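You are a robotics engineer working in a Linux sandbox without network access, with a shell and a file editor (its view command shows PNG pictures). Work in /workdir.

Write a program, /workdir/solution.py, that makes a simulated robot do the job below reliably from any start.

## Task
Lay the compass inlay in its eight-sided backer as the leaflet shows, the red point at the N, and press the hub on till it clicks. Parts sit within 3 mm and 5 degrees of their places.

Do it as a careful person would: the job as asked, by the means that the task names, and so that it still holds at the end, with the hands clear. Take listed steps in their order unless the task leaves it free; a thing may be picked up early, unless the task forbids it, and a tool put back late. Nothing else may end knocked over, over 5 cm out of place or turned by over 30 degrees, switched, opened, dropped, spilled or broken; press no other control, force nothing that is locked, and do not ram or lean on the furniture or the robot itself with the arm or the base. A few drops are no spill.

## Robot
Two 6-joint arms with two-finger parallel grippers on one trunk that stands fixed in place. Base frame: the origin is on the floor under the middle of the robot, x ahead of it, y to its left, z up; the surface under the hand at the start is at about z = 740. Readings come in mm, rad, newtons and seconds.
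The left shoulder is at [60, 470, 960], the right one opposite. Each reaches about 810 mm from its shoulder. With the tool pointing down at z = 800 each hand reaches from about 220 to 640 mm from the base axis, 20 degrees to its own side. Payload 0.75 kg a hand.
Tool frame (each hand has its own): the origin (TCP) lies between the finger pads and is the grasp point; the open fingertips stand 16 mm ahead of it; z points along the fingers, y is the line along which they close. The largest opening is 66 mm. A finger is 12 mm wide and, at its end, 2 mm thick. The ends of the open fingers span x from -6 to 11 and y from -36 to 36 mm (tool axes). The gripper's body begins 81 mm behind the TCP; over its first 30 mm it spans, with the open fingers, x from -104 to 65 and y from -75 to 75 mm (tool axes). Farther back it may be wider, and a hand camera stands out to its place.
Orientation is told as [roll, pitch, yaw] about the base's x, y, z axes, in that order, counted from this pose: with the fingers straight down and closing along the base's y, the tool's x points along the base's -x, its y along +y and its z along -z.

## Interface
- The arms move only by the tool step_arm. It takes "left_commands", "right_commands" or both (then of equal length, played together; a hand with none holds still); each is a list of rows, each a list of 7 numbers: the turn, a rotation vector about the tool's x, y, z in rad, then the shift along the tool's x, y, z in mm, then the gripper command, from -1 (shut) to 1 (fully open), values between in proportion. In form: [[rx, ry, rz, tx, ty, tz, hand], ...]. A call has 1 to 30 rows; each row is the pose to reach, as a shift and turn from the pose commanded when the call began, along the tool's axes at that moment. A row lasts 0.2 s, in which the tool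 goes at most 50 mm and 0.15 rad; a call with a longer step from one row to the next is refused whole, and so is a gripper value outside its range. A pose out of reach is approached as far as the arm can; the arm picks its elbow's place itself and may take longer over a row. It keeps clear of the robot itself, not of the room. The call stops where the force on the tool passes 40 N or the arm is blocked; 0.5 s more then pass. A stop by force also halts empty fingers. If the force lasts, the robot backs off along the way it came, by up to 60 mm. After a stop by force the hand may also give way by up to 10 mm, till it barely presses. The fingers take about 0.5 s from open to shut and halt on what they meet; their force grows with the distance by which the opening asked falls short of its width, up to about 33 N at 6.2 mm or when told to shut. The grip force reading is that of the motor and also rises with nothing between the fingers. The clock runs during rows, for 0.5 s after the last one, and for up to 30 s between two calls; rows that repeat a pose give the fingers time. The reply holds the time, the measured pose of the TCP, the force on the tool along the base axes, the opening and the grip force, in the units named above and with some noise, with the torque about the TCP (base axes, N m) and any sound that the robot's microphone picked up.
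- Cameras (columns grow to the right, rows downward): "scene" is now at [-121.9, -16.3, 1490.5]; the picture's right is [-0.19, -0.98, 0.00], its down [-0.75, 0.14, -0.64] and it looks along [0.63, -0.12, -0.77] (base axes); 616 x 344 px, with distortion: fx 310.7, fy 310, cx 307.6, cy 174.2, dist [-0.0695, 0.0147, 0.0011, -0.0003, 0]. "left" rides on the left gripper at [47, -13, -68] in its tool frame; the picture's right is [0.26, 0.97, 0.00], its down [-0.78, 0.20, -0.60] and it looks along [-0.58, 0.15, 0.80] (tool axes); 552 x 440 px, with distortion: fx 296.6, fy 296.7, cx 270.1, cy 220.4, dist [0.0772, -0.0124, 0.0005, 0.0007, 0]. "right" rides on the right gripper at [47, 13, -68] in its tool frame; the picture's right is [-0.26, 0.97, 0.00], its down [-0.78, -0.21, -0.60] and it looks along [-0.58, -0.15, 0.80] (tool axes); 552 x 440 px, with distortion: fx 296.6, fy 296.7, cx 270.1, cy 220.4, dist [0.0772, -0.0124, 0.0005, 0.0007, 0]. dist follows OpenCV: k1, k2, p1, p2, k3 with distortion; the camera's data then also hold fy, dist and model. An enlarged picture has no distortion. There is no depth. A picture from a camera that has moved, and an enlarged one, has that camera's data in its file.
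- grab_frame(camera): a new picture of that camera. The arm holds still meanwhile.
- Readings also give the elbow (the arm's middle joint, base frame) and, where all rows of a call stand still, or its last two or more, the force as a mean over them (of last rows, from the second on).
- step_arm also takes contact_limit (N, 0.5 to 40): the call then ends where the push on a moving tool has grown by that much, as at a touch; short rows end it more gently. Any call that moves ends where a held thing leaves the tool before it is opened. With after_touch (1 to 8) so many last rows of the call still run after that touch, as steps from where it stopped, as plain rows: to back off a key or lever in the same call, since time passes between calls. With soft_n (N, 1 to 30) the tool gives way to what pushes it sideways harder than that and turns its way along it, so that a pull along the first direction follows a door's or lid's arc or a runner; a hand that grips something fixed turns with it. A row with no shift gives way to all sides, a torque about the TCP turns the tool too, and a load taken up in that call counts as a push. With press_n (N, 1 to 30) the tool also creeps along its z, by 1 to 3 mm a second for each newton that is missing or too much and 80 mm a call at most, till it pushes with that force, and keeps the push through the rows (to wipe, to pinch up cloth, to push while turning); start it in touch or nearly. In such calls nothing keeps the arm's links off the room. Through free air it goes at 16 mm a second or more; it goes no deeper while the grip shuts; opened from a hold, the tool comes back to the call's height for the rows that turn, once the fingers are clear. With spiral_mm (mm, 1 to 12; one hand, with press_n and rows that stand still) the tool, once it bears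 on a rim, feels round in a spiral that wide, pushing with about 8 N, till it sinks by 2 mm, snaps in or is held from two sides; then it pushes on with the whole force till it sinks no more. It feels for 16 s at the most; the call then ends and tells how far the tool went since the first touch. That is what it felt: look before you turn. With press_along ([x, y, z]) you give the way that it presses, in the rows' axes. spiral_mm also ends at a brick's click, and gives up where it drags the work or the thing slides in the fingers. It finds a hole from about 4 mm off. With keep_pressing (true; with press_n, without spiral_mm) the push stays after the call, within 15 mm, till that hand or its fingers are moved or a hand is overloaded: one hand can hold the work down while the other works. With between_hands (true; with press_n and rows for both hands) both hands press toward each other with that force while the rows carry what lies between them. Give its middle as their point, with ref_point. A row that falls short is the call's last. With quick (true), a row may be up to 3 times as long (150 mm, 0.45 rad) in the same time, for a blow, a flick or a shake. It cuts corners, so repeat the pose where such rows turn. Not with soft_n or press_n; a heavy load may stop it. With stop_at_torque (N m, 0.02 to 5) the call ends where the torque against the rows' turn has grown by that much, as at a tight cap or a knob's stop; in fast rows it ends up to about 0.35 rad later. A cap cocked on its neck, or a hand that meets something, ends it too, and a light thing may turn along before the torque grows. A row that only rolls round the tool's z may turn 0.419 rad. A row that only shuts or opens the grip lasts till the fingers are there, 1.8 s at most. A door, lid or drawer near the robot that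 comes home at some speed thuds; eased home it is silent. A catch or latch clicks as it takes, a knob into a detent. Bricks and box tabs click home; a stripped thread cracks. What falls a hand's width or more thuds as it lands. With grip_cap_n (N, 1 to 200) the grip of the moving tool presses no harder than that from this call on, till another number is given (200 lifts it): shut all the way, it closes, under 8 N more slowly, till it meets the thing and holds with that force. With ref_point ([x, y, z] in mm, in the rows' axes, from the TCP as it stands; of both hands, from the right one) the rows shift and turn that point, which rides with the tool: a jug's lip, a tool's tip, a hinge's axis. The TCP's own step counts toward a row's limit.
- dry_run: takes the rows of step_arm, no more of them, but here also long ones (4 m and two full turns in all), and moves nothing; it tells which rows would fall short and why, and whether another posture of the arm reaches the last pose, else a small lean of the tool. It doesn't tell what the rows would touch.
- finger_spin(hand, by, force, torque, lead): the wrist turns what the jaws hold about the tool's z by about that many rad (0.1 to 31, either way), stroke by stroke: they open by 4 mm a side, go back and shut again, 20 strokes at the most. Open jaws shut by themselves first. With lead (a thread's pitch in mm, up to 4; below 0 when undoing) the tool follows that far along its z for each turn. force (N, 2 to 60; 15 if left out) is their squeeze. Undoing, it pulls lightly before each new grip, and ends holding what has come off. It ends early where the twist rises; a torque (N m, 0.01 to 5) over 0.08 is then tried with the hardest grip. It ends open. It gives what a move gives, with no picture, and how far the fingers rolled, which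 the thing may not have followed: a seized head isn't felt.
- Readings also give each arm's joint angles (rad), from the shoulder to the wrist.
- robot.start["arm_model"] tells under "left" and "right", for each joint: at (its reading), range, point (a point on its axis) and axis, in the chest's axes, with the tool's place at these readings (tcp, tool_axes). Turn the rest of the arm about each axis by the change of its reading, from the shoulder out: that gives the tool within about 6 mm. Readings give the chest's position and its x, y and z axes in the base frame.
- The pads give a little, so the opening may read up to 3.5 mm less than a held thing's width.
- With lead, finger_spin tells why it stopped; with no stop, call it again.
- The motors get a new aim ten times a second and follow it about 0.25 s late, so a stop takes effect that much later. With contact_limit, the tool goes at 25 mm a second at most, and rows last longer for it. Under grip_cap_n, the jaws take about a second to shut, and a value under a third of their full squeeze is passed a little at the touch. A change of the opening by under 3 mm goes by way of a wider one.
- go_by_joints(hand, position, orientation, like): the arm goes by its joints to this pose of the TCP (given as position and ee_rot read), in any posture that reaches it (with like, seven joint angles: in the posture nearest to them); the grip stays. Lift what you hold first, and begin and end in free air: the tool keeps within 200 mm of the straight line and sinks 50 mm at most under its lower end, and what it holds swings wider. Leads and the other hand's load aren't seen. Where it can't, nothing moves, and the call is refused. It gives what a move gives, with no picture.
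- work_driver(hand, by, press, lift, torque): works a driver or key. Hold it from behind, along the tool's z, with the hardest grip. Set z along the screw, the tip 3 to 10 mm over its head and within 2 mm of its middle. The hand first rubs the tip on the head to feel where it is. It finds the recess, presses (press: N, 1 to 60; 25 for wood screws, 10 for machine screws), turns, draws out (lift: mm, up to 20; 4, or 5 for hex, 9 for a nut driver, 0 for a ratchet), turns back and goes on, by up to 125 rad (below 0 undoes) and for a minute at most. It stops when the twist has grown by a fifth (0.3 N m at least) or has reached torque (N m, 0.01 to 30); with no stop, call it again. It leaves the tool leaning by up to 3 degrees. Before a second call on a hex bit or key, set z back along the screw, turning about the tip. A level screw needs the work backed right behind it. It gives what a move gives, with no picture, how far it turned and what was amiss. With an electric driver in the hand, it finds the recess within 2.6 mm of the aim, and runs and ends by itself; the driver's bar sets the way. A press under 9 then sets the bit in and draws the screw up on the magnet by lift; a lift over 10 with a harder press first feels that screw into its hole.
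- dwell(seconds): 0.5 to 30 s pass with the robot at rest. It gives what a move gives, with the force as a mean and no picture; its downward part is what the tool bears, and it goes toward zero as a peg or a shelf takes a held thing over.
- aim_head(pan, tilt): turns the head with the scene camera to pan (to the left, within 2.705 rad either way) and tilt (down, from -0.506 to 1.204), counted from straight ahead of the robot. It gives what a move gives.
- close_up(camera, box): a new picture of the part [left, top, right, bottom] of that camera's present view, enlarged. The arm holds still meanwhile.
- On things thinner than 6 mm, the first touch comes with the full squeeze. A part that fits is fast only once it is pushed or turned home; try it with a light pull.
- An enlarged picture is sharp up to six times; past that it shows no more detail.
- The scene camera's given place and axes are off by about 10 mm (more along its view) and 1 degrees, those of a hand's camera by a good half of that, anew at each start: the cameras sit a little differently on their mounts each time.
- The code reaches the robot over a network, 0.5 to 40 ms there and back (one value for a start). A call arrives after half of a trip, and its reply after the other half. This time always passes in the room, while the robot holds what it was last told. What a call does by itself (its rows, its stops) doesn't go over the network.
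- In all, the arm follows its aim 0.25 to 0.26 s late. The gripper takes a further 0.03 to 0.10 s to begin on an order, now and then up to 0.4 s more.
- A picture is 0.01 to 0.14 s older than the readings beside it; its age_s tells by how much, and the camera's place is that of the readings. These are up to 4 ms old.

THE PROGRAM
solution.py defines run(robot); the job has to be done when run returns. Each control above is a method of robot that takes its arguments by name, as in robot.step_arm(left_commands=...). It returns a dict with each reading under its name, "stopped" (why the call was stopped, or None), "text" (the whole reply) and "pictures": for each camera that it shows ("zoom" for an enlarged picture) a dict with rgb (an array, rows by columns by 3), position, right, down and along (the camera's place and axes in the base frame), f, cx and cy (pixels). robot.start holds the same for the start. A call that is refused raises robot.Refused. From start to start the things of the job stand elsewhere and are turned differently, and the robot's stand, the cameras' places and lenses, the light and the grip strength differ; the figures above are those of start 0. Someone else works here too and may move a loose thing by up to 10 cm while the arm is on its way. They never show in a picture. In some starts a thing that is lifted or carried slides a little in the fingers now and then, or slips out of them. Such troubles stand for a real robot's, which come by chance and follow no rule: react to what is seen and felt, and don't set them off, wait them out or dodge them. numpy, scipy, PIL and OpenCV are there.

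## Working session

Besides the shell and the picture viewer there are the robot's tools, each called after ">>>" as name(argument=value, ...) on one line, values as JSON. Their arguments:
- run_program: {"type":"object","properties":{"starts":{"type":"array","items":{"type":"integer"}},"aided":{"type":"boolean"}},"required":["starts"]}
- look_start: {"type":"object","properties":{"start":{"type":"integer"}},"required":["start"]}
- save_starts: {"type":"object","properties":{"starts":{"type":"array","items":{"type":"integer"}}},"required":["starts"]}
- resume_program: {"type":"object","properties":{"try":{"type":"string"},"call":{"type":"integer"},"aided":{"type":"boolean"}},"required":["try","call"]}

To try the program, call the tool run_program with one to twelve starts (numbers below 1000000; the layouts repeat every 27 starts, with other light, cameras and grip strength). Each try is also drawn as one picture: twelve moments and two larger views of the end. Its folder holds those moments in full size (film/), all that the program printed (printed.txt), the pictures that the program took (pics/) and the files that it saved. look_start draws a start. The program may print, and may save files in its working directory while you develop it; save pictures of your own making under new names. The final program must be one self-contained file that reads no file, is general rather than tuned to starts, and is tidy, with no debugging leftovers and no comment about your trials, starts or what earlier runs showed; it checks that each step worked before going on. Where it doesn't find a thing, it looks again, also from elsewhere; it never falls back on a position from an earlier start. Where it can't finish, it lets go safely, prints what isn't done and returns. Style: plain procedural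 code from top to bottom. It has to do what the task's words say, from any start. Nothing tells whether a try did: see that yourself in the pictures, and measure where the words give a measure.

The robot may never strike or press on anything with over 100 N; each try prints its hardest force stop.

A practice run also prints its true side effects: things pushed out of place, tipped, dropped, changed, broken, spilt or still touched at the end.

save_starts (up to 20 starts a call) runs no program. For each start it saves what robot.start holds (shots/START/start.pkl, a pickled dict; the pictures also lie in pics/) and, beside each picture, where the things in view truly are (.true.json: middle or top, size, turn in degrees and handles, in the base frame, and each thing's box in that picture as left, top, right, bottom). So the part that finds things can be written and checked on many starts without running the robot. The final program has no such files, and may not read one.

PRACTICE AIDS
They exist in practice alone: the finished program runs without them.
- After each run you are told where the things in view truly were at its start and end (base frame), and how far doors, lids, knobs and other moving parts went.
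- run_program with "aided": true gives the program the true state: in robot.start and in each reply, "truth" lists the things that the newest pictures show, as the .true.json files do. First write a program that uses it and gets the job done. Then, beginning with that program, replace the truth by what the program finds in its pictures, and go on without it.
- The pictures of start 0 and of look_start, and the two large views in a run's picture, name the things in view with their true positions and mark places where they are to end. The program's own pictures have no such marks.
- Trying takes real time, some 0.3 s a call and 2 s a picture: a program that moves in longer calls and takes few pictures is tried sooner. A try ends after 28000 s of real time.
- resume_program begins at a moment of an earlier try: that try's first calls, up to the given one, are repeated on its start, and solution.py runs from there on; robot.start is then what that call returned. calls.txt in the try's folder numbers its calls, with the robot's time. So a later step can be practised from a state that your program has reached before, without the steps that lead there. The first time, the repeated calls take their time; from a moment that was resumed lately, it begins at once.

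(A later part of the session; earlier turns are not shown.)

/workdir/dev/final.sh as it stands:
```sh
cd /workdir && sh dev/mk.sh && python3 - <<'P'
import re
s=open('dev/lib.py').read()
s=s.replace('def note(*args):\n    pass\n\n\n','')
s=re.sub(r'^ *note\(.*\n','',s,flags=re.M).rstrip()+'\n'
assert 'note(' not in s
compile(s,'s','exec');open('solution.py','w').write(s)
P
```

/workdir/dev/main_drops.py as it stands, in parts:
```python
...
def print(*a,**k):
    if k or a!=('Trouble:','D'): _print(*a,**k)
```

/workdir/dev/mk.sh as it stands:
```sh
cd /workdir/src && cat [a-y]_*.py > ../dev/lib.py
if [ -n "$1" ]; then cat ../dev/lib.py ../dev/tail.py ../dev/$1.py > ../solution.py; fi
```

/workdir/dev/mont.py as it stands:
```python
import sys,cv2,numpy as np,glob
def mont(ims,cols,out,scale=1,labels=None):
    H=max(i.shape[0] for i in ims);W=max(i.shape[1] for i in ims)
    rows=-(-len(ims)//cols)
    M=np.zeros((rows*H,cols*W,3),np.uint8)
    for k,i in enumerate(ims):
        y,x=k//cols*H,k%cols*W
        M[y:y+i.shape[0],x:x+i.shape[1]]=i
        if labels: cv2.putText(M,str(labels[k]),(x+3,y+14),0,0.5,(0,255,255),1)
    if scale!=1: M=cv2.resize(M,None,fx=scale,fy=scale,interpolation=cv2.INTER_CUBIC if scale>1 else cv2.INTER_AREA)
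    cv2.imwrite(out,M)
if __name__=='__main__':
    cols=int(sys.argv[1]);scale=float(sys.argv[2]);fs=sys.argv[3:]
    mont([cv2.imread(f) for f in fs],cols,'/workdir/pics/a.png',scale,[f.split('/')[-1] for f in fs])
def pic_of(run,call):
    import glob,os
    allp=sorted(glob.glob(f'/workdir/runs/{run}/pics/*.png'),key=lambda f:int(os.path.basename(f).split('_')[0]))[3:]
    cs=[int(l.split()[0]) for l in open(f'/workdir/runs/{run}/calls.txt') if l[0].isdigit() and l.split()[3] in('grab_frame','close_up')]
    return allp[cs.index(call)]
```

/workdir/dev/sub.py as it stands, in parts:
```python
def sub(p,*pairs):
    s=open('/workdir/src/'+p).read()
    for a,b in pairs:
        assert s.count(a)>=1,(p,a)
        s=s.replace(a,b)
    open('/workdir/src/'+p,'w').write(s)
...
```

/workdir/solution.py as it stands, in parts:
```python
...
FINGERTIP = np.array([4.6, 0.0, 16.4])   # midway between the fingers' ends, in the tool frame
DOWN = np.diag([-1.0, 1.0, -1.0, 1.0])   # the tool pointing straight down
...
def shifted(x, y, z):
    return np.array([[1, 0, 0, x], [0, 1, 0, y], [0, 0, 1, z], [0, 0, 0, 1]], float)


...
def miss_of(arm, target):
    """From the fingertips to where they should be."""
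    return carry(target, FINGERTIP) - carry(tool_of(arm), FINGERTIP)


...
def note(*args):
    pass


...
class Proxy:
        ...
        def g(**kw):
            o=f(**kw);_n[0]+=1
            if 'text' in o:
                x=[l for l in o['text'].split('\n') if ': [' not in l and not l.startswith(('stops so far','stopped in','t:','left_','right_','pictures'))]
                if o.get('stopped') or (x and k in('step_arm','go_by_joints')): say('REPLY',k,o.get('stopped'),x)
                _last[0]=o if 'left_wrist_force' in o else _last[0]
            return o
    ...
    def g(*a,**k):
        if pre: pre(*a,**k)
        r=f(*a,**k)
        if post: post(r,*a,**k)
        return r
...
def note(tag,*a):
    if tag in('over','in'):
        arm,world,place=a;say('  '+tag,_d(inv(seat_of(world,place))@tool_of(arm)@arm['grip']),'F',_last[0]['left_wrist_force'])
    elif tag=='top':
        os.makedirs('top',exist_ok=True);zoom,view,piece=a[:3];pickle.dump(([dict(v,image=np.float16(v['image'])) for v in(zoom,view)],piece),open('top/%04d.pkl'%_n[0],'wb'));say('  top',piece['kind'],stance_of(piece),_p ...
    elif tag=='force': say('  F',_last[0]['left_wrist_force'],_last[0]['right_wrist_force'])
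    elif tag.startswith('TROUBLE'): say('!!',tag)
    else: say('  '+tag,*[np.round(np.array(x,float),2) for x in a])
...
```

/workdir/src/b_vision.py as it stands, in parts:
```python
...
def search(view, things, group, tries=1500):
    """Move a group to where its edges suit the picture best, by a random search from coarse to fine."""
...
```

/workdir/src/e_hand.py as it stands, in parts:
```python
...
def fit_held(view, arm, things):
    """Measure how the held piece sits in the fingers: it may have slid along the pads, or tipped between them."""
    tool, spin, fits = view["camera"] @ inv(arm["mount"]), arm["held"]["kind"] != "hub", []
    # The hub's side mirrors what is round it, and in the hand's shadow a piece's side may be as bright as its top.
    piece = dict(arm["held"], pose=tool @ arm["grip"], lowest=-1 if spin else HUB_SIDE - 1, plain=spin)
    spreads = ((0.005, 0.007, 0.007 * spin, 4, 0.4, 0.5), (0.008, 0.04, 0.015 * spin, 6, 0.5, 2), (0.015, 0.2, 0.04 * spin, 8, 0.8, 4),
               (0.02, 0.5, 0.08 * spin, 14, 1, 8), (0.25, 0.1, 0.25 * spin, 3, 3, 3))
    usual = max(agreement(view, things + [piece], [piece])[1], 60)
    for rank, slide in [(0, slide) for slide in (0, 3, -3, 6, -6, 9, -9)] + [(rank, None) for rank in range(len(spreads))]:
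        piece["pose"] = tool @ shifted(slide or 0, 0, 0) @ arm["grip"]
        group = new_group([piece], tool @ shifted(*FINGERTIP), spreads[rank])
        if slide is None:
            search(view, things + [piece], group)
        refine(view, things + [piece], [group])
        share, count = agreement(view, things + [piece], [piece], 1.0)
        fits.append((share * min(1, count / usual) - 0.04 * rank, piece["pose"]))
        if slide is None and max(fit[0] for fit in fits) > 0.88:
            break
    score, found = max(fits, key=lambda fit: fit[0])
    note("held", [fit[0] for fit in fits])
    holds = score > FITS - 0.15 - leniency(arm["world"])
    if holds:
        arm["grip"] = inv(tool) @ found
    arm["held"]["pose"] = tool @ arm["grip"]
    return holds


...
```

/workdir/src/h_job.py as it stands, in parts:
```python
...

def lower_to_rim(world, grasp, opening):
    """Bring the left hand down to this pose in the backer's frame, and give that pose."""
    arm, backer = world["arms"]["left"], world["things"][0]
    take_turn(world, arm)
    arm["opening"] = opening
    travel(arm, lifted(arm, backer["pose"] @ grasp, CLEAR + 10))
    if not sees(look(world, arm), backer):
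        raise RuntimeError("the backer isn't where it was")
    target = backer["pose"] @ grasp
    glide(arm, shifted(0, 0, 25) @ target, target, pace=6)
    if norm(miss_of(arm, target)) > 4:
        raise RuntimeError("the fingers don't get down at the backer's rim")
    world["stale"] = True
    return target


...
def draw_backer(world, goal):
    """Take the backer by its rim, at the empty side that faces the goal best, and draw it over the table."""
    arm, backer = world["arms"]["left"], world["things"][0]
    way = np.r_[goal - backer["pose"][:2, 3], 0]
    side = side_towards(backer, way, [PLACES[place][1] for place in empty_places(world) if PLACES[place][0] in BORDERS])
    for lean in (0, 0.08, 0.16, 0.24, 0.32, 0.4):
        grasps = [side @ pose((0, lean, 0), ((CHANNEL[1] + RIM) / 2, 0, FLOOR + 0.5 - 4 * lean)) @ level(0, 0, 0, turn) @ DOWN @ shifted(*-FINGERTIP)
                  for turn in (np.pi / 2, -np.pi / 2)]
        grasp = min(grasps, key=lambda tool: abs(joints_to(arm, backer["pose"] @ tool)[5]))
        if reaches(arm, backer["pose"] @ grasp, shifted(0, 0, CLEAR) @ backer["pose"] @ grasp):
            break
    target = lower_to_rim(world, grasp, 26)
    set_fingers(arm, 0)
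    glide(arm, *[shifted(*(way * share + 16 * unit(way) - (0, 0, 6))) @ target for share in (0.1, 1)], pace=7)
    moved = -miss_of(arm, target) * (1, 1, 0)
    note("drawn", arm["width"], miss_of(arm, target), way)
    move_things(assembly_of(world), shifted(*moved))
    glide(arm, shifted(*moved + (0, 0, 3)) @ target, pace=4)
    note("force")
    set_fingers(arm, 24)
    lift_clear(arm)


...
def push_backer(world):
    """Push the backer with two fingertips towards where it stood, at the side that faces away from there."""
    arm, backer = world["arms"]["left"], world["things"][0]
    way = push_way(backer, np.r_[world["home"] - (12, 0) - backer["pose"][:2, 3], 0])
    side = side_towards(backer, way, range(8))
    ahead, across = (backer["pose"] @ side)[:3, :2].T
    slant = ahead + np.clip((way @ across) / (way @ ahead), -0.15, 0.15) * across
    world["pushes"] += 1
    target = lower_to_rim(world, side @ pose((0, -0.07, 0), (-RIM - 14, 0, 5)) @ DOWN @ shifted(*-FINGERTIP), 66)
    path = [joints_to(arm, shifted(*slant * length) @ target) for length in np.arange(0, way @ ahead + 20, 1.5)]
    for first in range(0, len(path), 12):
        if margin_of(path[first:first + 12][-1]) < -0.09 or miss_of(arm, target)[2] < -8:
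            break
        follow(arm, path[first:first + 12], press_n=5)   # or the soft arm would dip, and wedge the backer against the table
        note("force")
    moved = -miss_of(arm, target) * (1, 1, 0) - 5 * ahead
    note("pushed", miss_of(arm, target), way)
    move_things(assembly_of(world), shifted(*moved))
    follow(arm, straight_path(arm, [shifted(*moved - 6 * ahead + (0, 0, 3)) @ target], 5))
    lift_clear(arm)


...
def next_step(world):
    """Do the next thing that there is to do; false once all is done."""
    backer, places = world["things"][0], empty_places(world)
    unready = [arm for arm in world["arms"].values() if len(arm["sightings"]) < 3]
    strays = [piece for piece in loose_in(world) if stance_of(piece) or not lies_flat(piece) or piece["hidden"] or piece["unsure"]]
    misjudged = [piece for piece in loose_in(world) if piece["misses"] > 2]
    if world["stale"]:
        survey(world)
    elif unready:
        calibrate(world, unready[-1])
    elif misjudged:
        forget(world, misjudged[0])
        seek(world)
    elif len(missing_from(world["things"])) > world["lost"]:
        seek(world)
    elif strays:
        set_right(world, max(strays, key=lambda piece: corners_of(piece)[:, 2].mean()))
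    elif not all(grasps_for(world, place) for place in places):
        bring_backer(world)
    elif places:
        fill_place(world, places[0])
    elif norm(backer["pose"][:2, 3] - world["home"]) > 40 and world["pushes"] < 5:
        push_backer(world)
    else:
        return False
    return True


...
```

```bash
cd /workdir && sh dev/final.sh && grep -c "DROP\|note(" solution.py; f(){ echo "== $1"; grep -B$3 -A$4 "TROUBLE.*$2" runs/050_start$1/log.txt | grep -v "route\|held \[" | cut -c1-165; }; f 115 "force on" 9 3; f 118 "backer's rim" 6 4; f 110 "click" 14 3
```

```text
0
== 115
[953] REPLY step_arm None ['heard: snap']
[953]   in [-0.  -0.1  0.1  0.4  0.  -0.3] F [-6.9, 6.1, 13.1]
[957]   look l found 1  off [ 0.1  0.1 -0. ] [ 0.  -0.1  0.1]
[957]   check -0.11 -0.45 [-0.1  0. ] [  0.8 124. ]
[957] == checkpoint 17 2374s
[968] survey 18 backer [391 192   0   0] missing [] strays [] 2385s
[971]   look l found 1  off [ 0.   0.1 -0. ] [-0.   0.1 -0.1]
[973]   F [-10.5, 10.5, 9.3] [0.5, 1.1, 0.2]
[974] REPLY step_arm stopped in row 12 (left hand): the force on the tool passed its limit at 40 N (the readings are from after the stop); the commanded pose is now 
[974] !! TROUBLE RuntimeError('stopped in row 12 (left hand): the force on the tool passed its limit at 40 N (the readings are from after the stop); the commanded po
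[987] survey 18 backer [398 184   0   0] missing [] strays [] 2415s
[990]   look l found 1  off [-0.   0.1 -0. ] [-0.3  0.3  0.2]
[992]   F [-12.3, 10.9, 10.2] [-0.3, 0.4, 0.0]
== 118
[1101]   F [-14.4, 14.0, 9.3] [0.8, 0.0, -0.5]
[1102]   F [-12.6, 12.8, 5.4] [0.2, 0.7, 0.4]
[1103]   F [-11.9, 12.1, 4.7] [-0.1, -1.4, -0.1]
[1103]   pushed [-51.6  52.   -9. ] [ 107.6 -117.9    0. ]
[1116] survey 18 backer [488 116   0   0] missing [] strays [] 2840s
[1119]   look l found 1  off [-0.1  0.1 -0. ] [-0.2  0.2  0.3]
[1120] !! TROUBLE RuntimeError("the fingers don't get down at the backer's rim")
[1133] survey 18 backer [488 116   0   0] missing [] strays [] 2856s
[1136]   look l found 1  off [-0.1  0.1 -0. ] [-0.3  0.3  0.6]
[1138]   F [-13.3, 11.1, 5.8] [-0.3, 0.3, 0.8]
[1139]   F [-11.3, 11.1, 1.6] [-0.1, -0.3, 0.3]
== 110
[1201] survey 18 backer [398 191   0  -2] missing [] strays [] 2677s
[1201] pick l hub [ 511  414    0 -113] lean [ 0. -0.] at [ 0.   0.  21.5] open 59.0
[1204]   look l found 2  off [ 0.1  0.1 -0. ] [ 0.3  0.1 -0.1]
[1205]   miss [0.8 0.6 1.1]
[1207]   w 36.8 of 37.4
[1210]   look l found 1  off [-0.1  0.2 -0. ] [ 0.1 -0.2  0.2] held True w 36.8 chg [-0.1  0.2 -0.   0.2  0.2 -0.4]
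[1211]   over [ 0.2  0.2  0.  -0.5  1.3 13.1] F [0.6, -0.6, 0.6]
[1212]   in [ 0.1 -0.   0.1 -0.3  0.5  2.1] F [1.3, -0.5, 3.0]
[1213]   in [-0.  -0.1  0.2  0.3 -0.3  1.5] F [-4.6, 3.7, 16.4]
[1214]   in [-0.1 -0.3  0.4  0.7 -0.5  1.4] F [-4.6, 3.1, 21.5]
[1215]   in [-0.3 -0.2  0.6  0.9 -0.4  1.4] F [-9.0, 7.0, 26.9]
[1216]   in [-0.1 -0.4  0.5  1.1 -0.4  0.9] F [-12.0, 8.5, 31.8]
[1216] !! TROUBLE RuntimeError("the hub doesn't click")
[1220]   look l found 1 stale off [-0.1  0.2  0. ] [ 0.   0.1 -0.2] held True w 36.8 chg [-0.1  0.1 -0.   0.  -0.  -0.1]
[1220]   put [516. 364.] 0.0 0.0 0.0
```

```bash
cd /workdir && grep -B30 -A1 "TROUBLE.*go in" runs/050_start120/log.txt | grep " in \| pick\|TROUBLE\|DROP" | cut -c1-140; grep -h -B3 "TROUBLE.*backer's rim" runs/04*/log.txt | grep -v route | cut -c1-140 | tail -20
```

```text
[691] pick l brown [281 -22   0 164] lean [-0. -0.] at [ -0.  -15.   11.6] open 54.0
[702]   in [ 0.6 -0.7  0.2  0.4  4.6  3.4] F [4.6, -2.1, 4.1]
[707]   in [ 0.3 -0.5  0.7  0.5  4.7  3.2] F [2.8, -2.7, 2.7]
[712]   in [ 0.4 -0.6  0.8  0.3  6.7  3.7] F [1.2, -2.3, 4.9]
[717]   in [ 0.6 -0.5  0.7  0.5  3.1  4.5] F [1.8, -0.5, 5.7]
[722]   in [ 0.7 -0.8  0.8  0.8  8.5  4.8] F [1.5, -0.5, 5.9]
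[727]   in [ 0.5 -0.9  0.8  1.   1.3  4.7] F [2.9, -2.9, 4.2]
[728] !! TROUBLE RuntimeError("the brown piece doesn't go in")
[748] pick l brown [367  27   0 -91] lean [0. 0.] at [ -0.  -15.   11.6] open 54.0
[759]   in [ 0.5 -0.6  0.2  0.1  5.2  3.4] F [2.8, -0.6, 5.7]
[764]   in [ 0.2 -0.7  1.   0.6  4.2  3.6] F [3.5, -2.0, 4.1]
[769]   in [ 0.6 -0.6  0.8  0.4  6.1  3.1] F [2.5, -2.1, 3.8]
[774]   in [ 0.3 -0.4  0.8  0.9  2.4  3.4] F [2.1, -1.5, 5.1]
[779]   in [ 0.5 -0.6  1.   0.3  7.6  3.3] F [2.6, -2.8, 4.3]
[784]   in [ 0.7 -0.6  0.7  0.4  1.   3.7] F [1.6, -1.0, 5.2]
[785] !! TROUBLE RuntimeError("the brown piece doesn't go in")
[575] == checkpoint 17 1036s
[586] survey 18 backer [390 183   0  -1] missing [] strays [] 1043s
[589]   look l found 1  off [-0.1  0.2 -0. ] [-0.1  0.3  0.1]
[590] !! TROUBLE RuntimeError("the fingers don't get down at the backer's rim")
--
[613] !! TROUBLE RuntimeError('stopped in row 11 (left hand): the force on the tool passed its limit at 40 N (the readings are from after th
[626] survey 18 backer [409 154   0  -1] missing [] strays [] 1238s
[629]   look l found 1  off [-0.1 -0.  -0. ] [-0.2  0.4  0.4]
[630] !! TROUBLE RuntimeError("the fingers don't get down at the backer's rim")
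--
[590]   pushed [-46.1  53.5  -9.4] [ 162.5 -186.1    0. ]
[603] survey 18 backer [430 138   0   0] missing [] strays [] 1417s
[606]   look l found 1  off [ 0.   0.1 -0. ] [-0.2  0.4  0.4]
[607] !! TROUBLE RuntimeError("the fingers don't get down at the backer's rim")
```

```bash
cd /workdir && ls runs/050_start120/dbg | awk '$0>"0690" && $0<"0830"' | tr '\n' ' '; sed -n '/^\[785\]/,/checkpoint/p' runs/050_start120/log.txt | grep -v "route\|held \[" | cut -c1-150; sed -n '/^\[1220\]   put/,/checkpoint/p' runs/050_start110/log.txt | grep -v "route\|held \[" | cut -c1-150; python3 dev/mont.py 3 0.9 runs/050_start120/dbg/0700.jpg runs/050_start120/dbg/0705.jpg runs/050_start110/dbg/1210.jpg 2>&1 | tail -1
```

```text
0690.jpg 0693.jpg 0699.jpg 0704.jpg 0709.jpg 0714.jpg 0719.jpg 0724.jpg 0732.jpg 0748_s.jpg 0751.jpg 0756.jpg 0761.jpg 0766.jpg 0771.jpg 0776.jpg 0781.jpg 0789.jpg 0805_s.jpg 0808.jpg 0813.jpg 0820.jpg 0823.jpg 0827.jpg [785] !! TROUBLE RuntimeError("the brown piece doesn't go in")
[789]   look l found 2 stale off [-0.1  0.1  0.1] [ 0.2 -0.1  0.5] held True w 31.0 chg [-0.6  0.  -0.1  0.   6.9 -0.5]
[789]   put [376.  28.] -90.0 0.0 0.0
[791]   miss [ 0.1  0.9 -0.6]
[805] survey 18 backer [427 239   0   0] missing [] strays [] 2015s
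[805] pick l brown [349  27   0 -91] lean [0. 0.] at [ -0.  -15.   11.6] open 54.0
[808]   look l found 4  off [-0.1  0.1 -0. ] [-0.2 -0.   0.5]
[809]   miss [-0.7 -1.3  0.2]
[811]   w 31.1 of 31.8
[813]   look l found 2  off [-0.   0.1 -0. ] [ 0.2 -0.1 -0.5] held True w 31.1 chg [ 0.1 -0.  -0.4  0.1 -0.3 -0. ]
[814]   over [-0.   9.3 -0.1 -3.   0.1 11.9] F [1.6, -0.2, 1.2]
[816]   in [ 0.2  0.   0.2  0.   0.9 -0.9] F [1.2, -0.6, 3.2]
[820]   look l found 2  off [-0.   0.1 -0.1] [-0.   0.3  0.1]
[820]   check 0.01 -2.37 [-0.   1.6] [  1. 307.]
[820] == checkpoint 12 2052s
[1220]   put [516. 364.] 0.0 0.0 0.0
[1222]   miss [ 0.  -0.5  0.7]
[1235] survey 18 backer [398 191   0  -2] missing [] strays [] 2729s
[1235] pick l hub [516 364   0   0] lean [0. 0.] at [ 0.   0.  21.5] open 59.0
[1238]   look l found 2  off [ 0.1 -0.  -0. ] [-0.1  0.1  0.3]
[1239]   miss [0.1 0.5 0.1]
[1241]   w 36.5 of 37.4
[1243]   look l found 1  off [-0.2  0.1 -0.1] [0.2 0.1 0.1] held True w 36.5 chg [-0.1  0.1 -0.   0.   0.2 -0.2]
[1244]   over [ 0.3  0.2 -0.1  0.5  0.6 13.5] F [0.2, -0.5, 1.0]
[1245]   in [ 0.1 -0.   0.2 -0.2  0.5  1.6] F [0.5, -0.5, 2.9]
[1246] REPLY step_arm None ['heard: snap']
[1246]   in [-0.  -0.   0.1  0.3  0.4 -0.9] F [-4.7, 3.3, 10.4]
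[1250]   look l found 1  off [ 0.   0.1 -0. ] [ 0.  -0.1 -0.1]
[1250]   check -0.37 -0.47 [-0.1  0. ] [  0.8 116. ]
[1250] == checkpoint 17 2755s
AttributeError: 'NoneType' object has no attribute 'shape'
```

```bash
cd /workdir && python3 dev/mont.py 3 0.9 runs/050_start120/dbg/0699.jpg runs/050_start120/dbg/0704.jpg runs/050_start120/dbg/0813.jpg runs/050_start120/dbg/0693.jpg runs/050_start110/dbg/1210.jpg runs/050_start110/dbg/1243.jpg; sed -n '/^\[691\]/,/^\[712\]/p' runs/050_start120/log.txt | cut -c1-170
```

```text
[691]   top brown 0 [281 -22   0  74] [-44.3   0.2 132.9] 0.01 0.0
[691] pick l brown [281 -22   0 164] lean [-0. -0.] at [ -0.  -15.   11.6] open 54.0
[693]   look l found 4  off [ 0.1 -0.1  0. ] [-0.1  0.1  0.2]
[694]   miss [ 1.  -0.4  1.2]
[696]   w 31.0 of 31.8
[699]   held [0.8 0.8 0.8 0.8 0.7 0.8 0.7 0.8 0.8 0.7 0.7 0.7]
[699]   look l found 2  off [-0.2  0.   0. ] [ 0.2 -0.2  0. ] held True w 31.0 chg [ 0.   0.   0.3 -0.2  8.9 -0.5]
[700]   over [-0.1  9.2  0.2 -2.6 -0.6 11.4] F [0.4, -0.2, 0.7]
[702]   in [ 0.6 -0.7  0.2  0.4  4.6  3.4] F [4.6, -2.1, 4.1]
[704]   held [0.7 0.7 0.7 0.7 0.6 0.7 0.6 0.7 0.7 0.6 0.6 0.6]
[704]   look l found 2  off [-0.2 -0.1 -0. ] [0.  0.2 0.2] held True w 31.0 chg [-0.9  0.1  0.6 -0.   4.9 -1. ]
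[705]   over [ 0.   9.2  0.1 -4.  -0.5 10.6] F [-0.1, -0.7, 0.7]
[707]   in [ 0.3 -0.5  0.7  0.5  4.7  3.2] F [2.8, -2.7, 2.7]
[709]   held [0.7 0.8 0.7 0.8 0.7 0.8 0.6 0.7 0.7 0.7 0.7 0.6]
[709]   look l found 2  off [-0.2 -0.1  0. ] [0.6 0.3 0.5] held True w 31.0 chg [-0.5  0.  -0.   0.   5.6 -0.3]
[710]   over [ 0.1  9.1 -0.3 -2.7  1.2 11.5] F [-0.1, -0.5, 0.7]
[712]   in [ 0.4 -0.6  0.8  0.3  6.7  3.7] F [1.2, -2.3, 4.9]
```

View /workdir/pics/a.png

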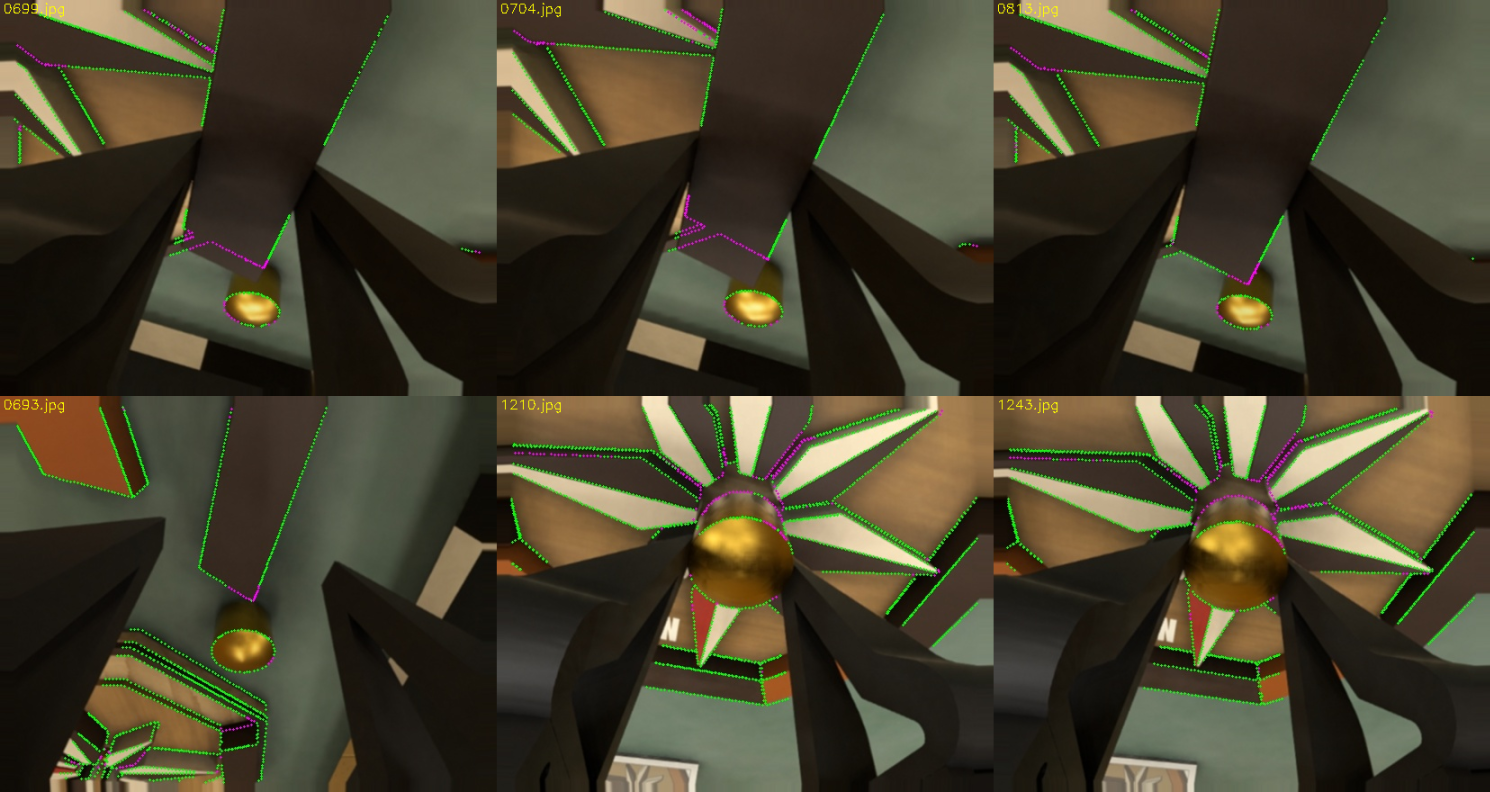

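```bash
cd /workdir && for d in runs/04[0-8]_* runs/050_*; do [ -f $d/log.txt ] && grep -q "checkpoint 17" $d/log.txt && echo -n "$(sed -n '/checkpoint 17/,$p' $d/log.txt | grep -c 'pushed\|TROUBLE')"; done; echo; for d in runs/04[0-8]_* runs/050_*; do [ -f $d/log.txt ] && sed -n '/checkpoint 17/,$p' $d/log.txt | grep -H --label=$d TROUBLE | cut -c1-120; done; python3 - <<'E'
import glob,re,numpy as np
v=[]
for f in sorted(glob.glob('runs/04[0-8]*/log.txt')+glob.glob('runs/050*/log.txt')):
    L=open(f).read().split('\n');kind=None
    for i,l in enumerate(L):
        m=re.match(r'\[\d+\] pick (\w) (\w+)',l)
        if m: kind=m.group(2)
        m=re.search(r'held True.*chg \[(.*)\]',l)
        if m:
            c=np.array(m.group(1).split(),float)
            if np.linalg.norm(c[3:])>3.5 and 'over' in L[i+1]:
                s=re.search(r'held \[(.*)\]',L[i-1]).group(1).split();s=np.array(s,float)
                print(f[5:18],l.split()[0],kind,c[3:],c[:3],'s0',s[0],'best',s.max(),'z',re.search(r'\[.*\[(.*)\] F',L[i+2]).group(1).split()[-1] if ' in ' in L[i+2] else '?')
E
```

```text
21132221312111111212211113122111111221212211211412
runs/040_start43:[590] !! TROUBLE RuntimeError("the fingers don't get down at the backer's rim")
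runs/041_start54:[613] !! TROUBLE RuntimeError('stopped in row 11 (left hand): the force on the tool passed its limit at
runs/041_start54:[630] !! TROUBLE RuntimeError("the fingers don't get down at the backer's rim")
runs/041_start56:[585] !! TROUBLE RuntimeError('stopped in row 5 (left hand): the force on the tool passed its limit at 
runs/047_start87:[607] !! TROUBLE RuntimeError("the fingers don't get down at the backer's rim")
runs/050_start115:[974] !! TROUBLE RuntimeError('stopped in row 12 (left hand): the force on the tool passed its limit a
runs/050_start118:[1120] !! TROUBLE RuntimeError("the fingers don't get down at the backer's rim")
040_start43/l [473] orange [ 0.  -1.1 -5.2] [ 0.2  0.  -0.1] s0 0.5 best 0.8 z -1.
040_start46/l [532] orange [-0.3  0.5 -3.5] [ 0.1  0.3 -0. ] s0 0.8 best 0.8 z -0.8
040_start46/l [593] orange [ 0.1 -1.4 -4.8] [ 0.6 -0.1  0.3] s0 0.9 best 0.9 z -0.2
041_start54/l [501] orange [-0.2 -0.5 -4.4] [-0.1  0.3 -0.1] s0 0.8 best 0.8 z -1.9
041_start55/l [457] brown [ 0.  -1.9 -4.1] [-3.2 -0.1  0.2] s0 0.7 best 0.9 z -1.2
041_start55/l [565] brown [ 0.1 -2.9 -3.6] [ 0.6 -0.1  0. ] s0 0.8 best 0.9 z 1.7
043_start113/ [551] orange [ 0.  -9.3 -0.2] [-0.3  0.1  0.1] s0 0.7 best 1.0 z -0.1
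043_start64/l [485] orange [-0.2 -0.4 -5.3] [ 0.5 -0.2  0.8] s0 0.5 best 0.8 z -1.1
043_start69/l [206] long [-3.9 -0.   0.1] [-0.2 -0.5  0.3] s0 0.9 best 0.9 z -0.5
043_start70/l [504] orange [ 0.1 -0.8 -4.5] [ 0.5 -0.1  0.1] s0 0.9 best 0.9 z -1.
047_start82/l [597] orange [-0.1 -1.3 -4.7] [ 0.  -0.2  0.7] s0 0.8 best 0.8 z -1.5
047_start84/l [249] short [-5.4  0.2 -0.7] [ 0.2 -0.6  1.7] s0 0.9 best 0.9 z -0.8
047_start84/l [358] brown [ -0.  -12.1  -0.9] [0.1 0.  0.1] s0 0.9 best 1.0 z -0.5
047_start85/l [226] long [-4.5  0.   0.3] [-0.1 -0.6  0.3] s0 0.9 best 0.9 z -0.9
047_start88/l [422] orange [-1.2  6.4 -0.6] [ 0.1 -0.  -0.2] s0 0.6 best 0.7 z 8.4
047_start88/l [426] orange [-1.3  7.2  6.8] [ 1.  -1.7  0.6] s0 0.6 best 0.8 z 22.6
047_start88/l [431] orange [ 0.  -4.6  1. ] [-3.   0.1  0.6] s0 0.7 best 0.9 z 23.1
048_start109/ [488] orange [-0.3 -0.2 -4.1] [0.  0.3 0.2] s0 0.8 best 0.9 z -0.4
048_start94/l [242] long [-3.5  0.5  0.1] [-0.1 -0.4  2.4] s0 1.0 best 1.0 z 0.3
048_start99/l [418] orange [-0.   0.8 -6.8] [-0.6  0.   0.4] s0 0.4 best 0.9 z 0.6
050_start120/ [699] brown [-0.2  8.9 -0.5] [0.  0.  0.3] s0 0.8 best 0.8 z 3.4
050_start120/ [704] brown [-0.   4.9 -1. ] [-0.9  0.1  0.6] s0 0.7 best 0.7 z 3.2
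050_start120/ [709] brown [ 0.   5.6 -0.3] [-0.5  0.  -0. ] s0 0.7 best 0.8 z 3.7
050_start120/ [756] brown [-0.2  8.8 -0.4] [-0.   0.   0.2] s0 0.8 best 0.8 z 3.4
050_start120/ [761] brown [-0.1  5.1 -1.1] [-1.   0.1  0.7] s0 0.7 best 0.8 z 3.6
```

```bash
cd /workdir && cat > /tmp/e.py <<'E'
import sys;sys.path.insert(0,'dev')
from sub import *
sub('e_hand.py',
('''        fits.append((share * min(1, count / usual) - 0.04 * rank, piece["pose"]))
''','''        slid = norm((piece["pose"] - tool @ arm["grip"])[:3, 3])
        fits.append((share * min(1, count / usual) - 0.04 * rank - 0.008 * min(slid, 5), piece["pose"]))
'''))
sub('h_job.py',('world["pushes"] < 5','world["pushes"] < 8'))
import glob
for f in ('f_world.py','h_job.py'):
    s=open('src/'+f).read()
    if 'def lower_to_rim' in s:
        sub(f,('def lower_to_rim(world, grasp, opening):','def lower_to_rim(world, grasp, opening, tolerance):'),
          ('if norm(miss_of(arm, target)) > 4:','if norm(miss_of(arm, target)) > tolerance:'),
          ('lower_to_rim(world, grasp, 26)','lower_to_rim(world, grasp, 26, 4)'),
          ('@ DOWN @ shifted(*-FINGERTIP), 66)','@ DOWN @ shifted(*-FINGERTIP), 66, 6)'))
E
python3 /tmp/e.py && sh dev/final.sh && python3 - <<'E'
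import ast,re,collections
s=open('/workdir/solution.py').read();t=ast.parse(s)
loads=collections.Counter(n.id for n in ast.walk(t) if isinstance(n,ast.Name) and isinstance(n.ctx,ast.Load))
top=[]
for n in t.body:
    if isinstance(n,ast.FunctionDef): top.append(n.name)
    elif isinstance(n,ast.Assign): top+=[x.id for g in n.targets for x in ast.walk(g) if isinstance(x,ast.Name)]
    elif isinstance(n,(ast.Import,ast.ImportFrom)): top+=[a.asname or a.name for a in n.names]
print('unused globals',[x for x in top if not loads[x]],'dups',[x for x,c in collections.Counter(top).items() if c>1])
import builtins
for f in t.body:
    if isinstance(f,ast.FunctionDef):
        st={n.id for n in ast.walk(f) if isinstance(n,ast.Name) and isinstance(n.ctx,ast.Store)}|{a.arg for a in ast.walk(f) if isinstance(a,ast.arg)}|{g.name for g in ast.walk(f) if isinstance(g,ast.FunctionDef) and g is not f}
        ld={n.id for n in ast.walk(f) if isinstance(n,ast.Name) and isinstance(n.ctx,ast.Load)}
        if st-ld-{'_'}: print('unused in',f.name,st-ld-{'_'})
        und=ld-st-set(top)-set(dir(builtins))
        if und: print('UNDEFINED',f.name,und)
print(len(s.split('\n')),'lines; longest',max(map(len,s.split('\n'))))
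print([l.strip() for l in s.split('\n') if re.search(r'\b(trial|tried|debug|open\(|pickle|truth|TODO|run \d|start \d)',l)])
print(re.findall(r'\n{4,}',s))
E
grep -n "print(" solution.py
```

```text
unused globals ['run'] dups []
UNDEFINED run {'trouble'}
1774 lines; longest 158
['"""A chance amount that grows with the troubles, so that what went wrong isn\'t tried the same way again."""']
[]
1764:                print("The inlay is laid and the hub has clicked on; the backer stands",
1768:            print("Trouble:", str(trouble).split(";")[0])
1773:    print("Not done:", ", ".join(PLACES[place][0] for place in empty_places(world)) or "putting the backer back")
```

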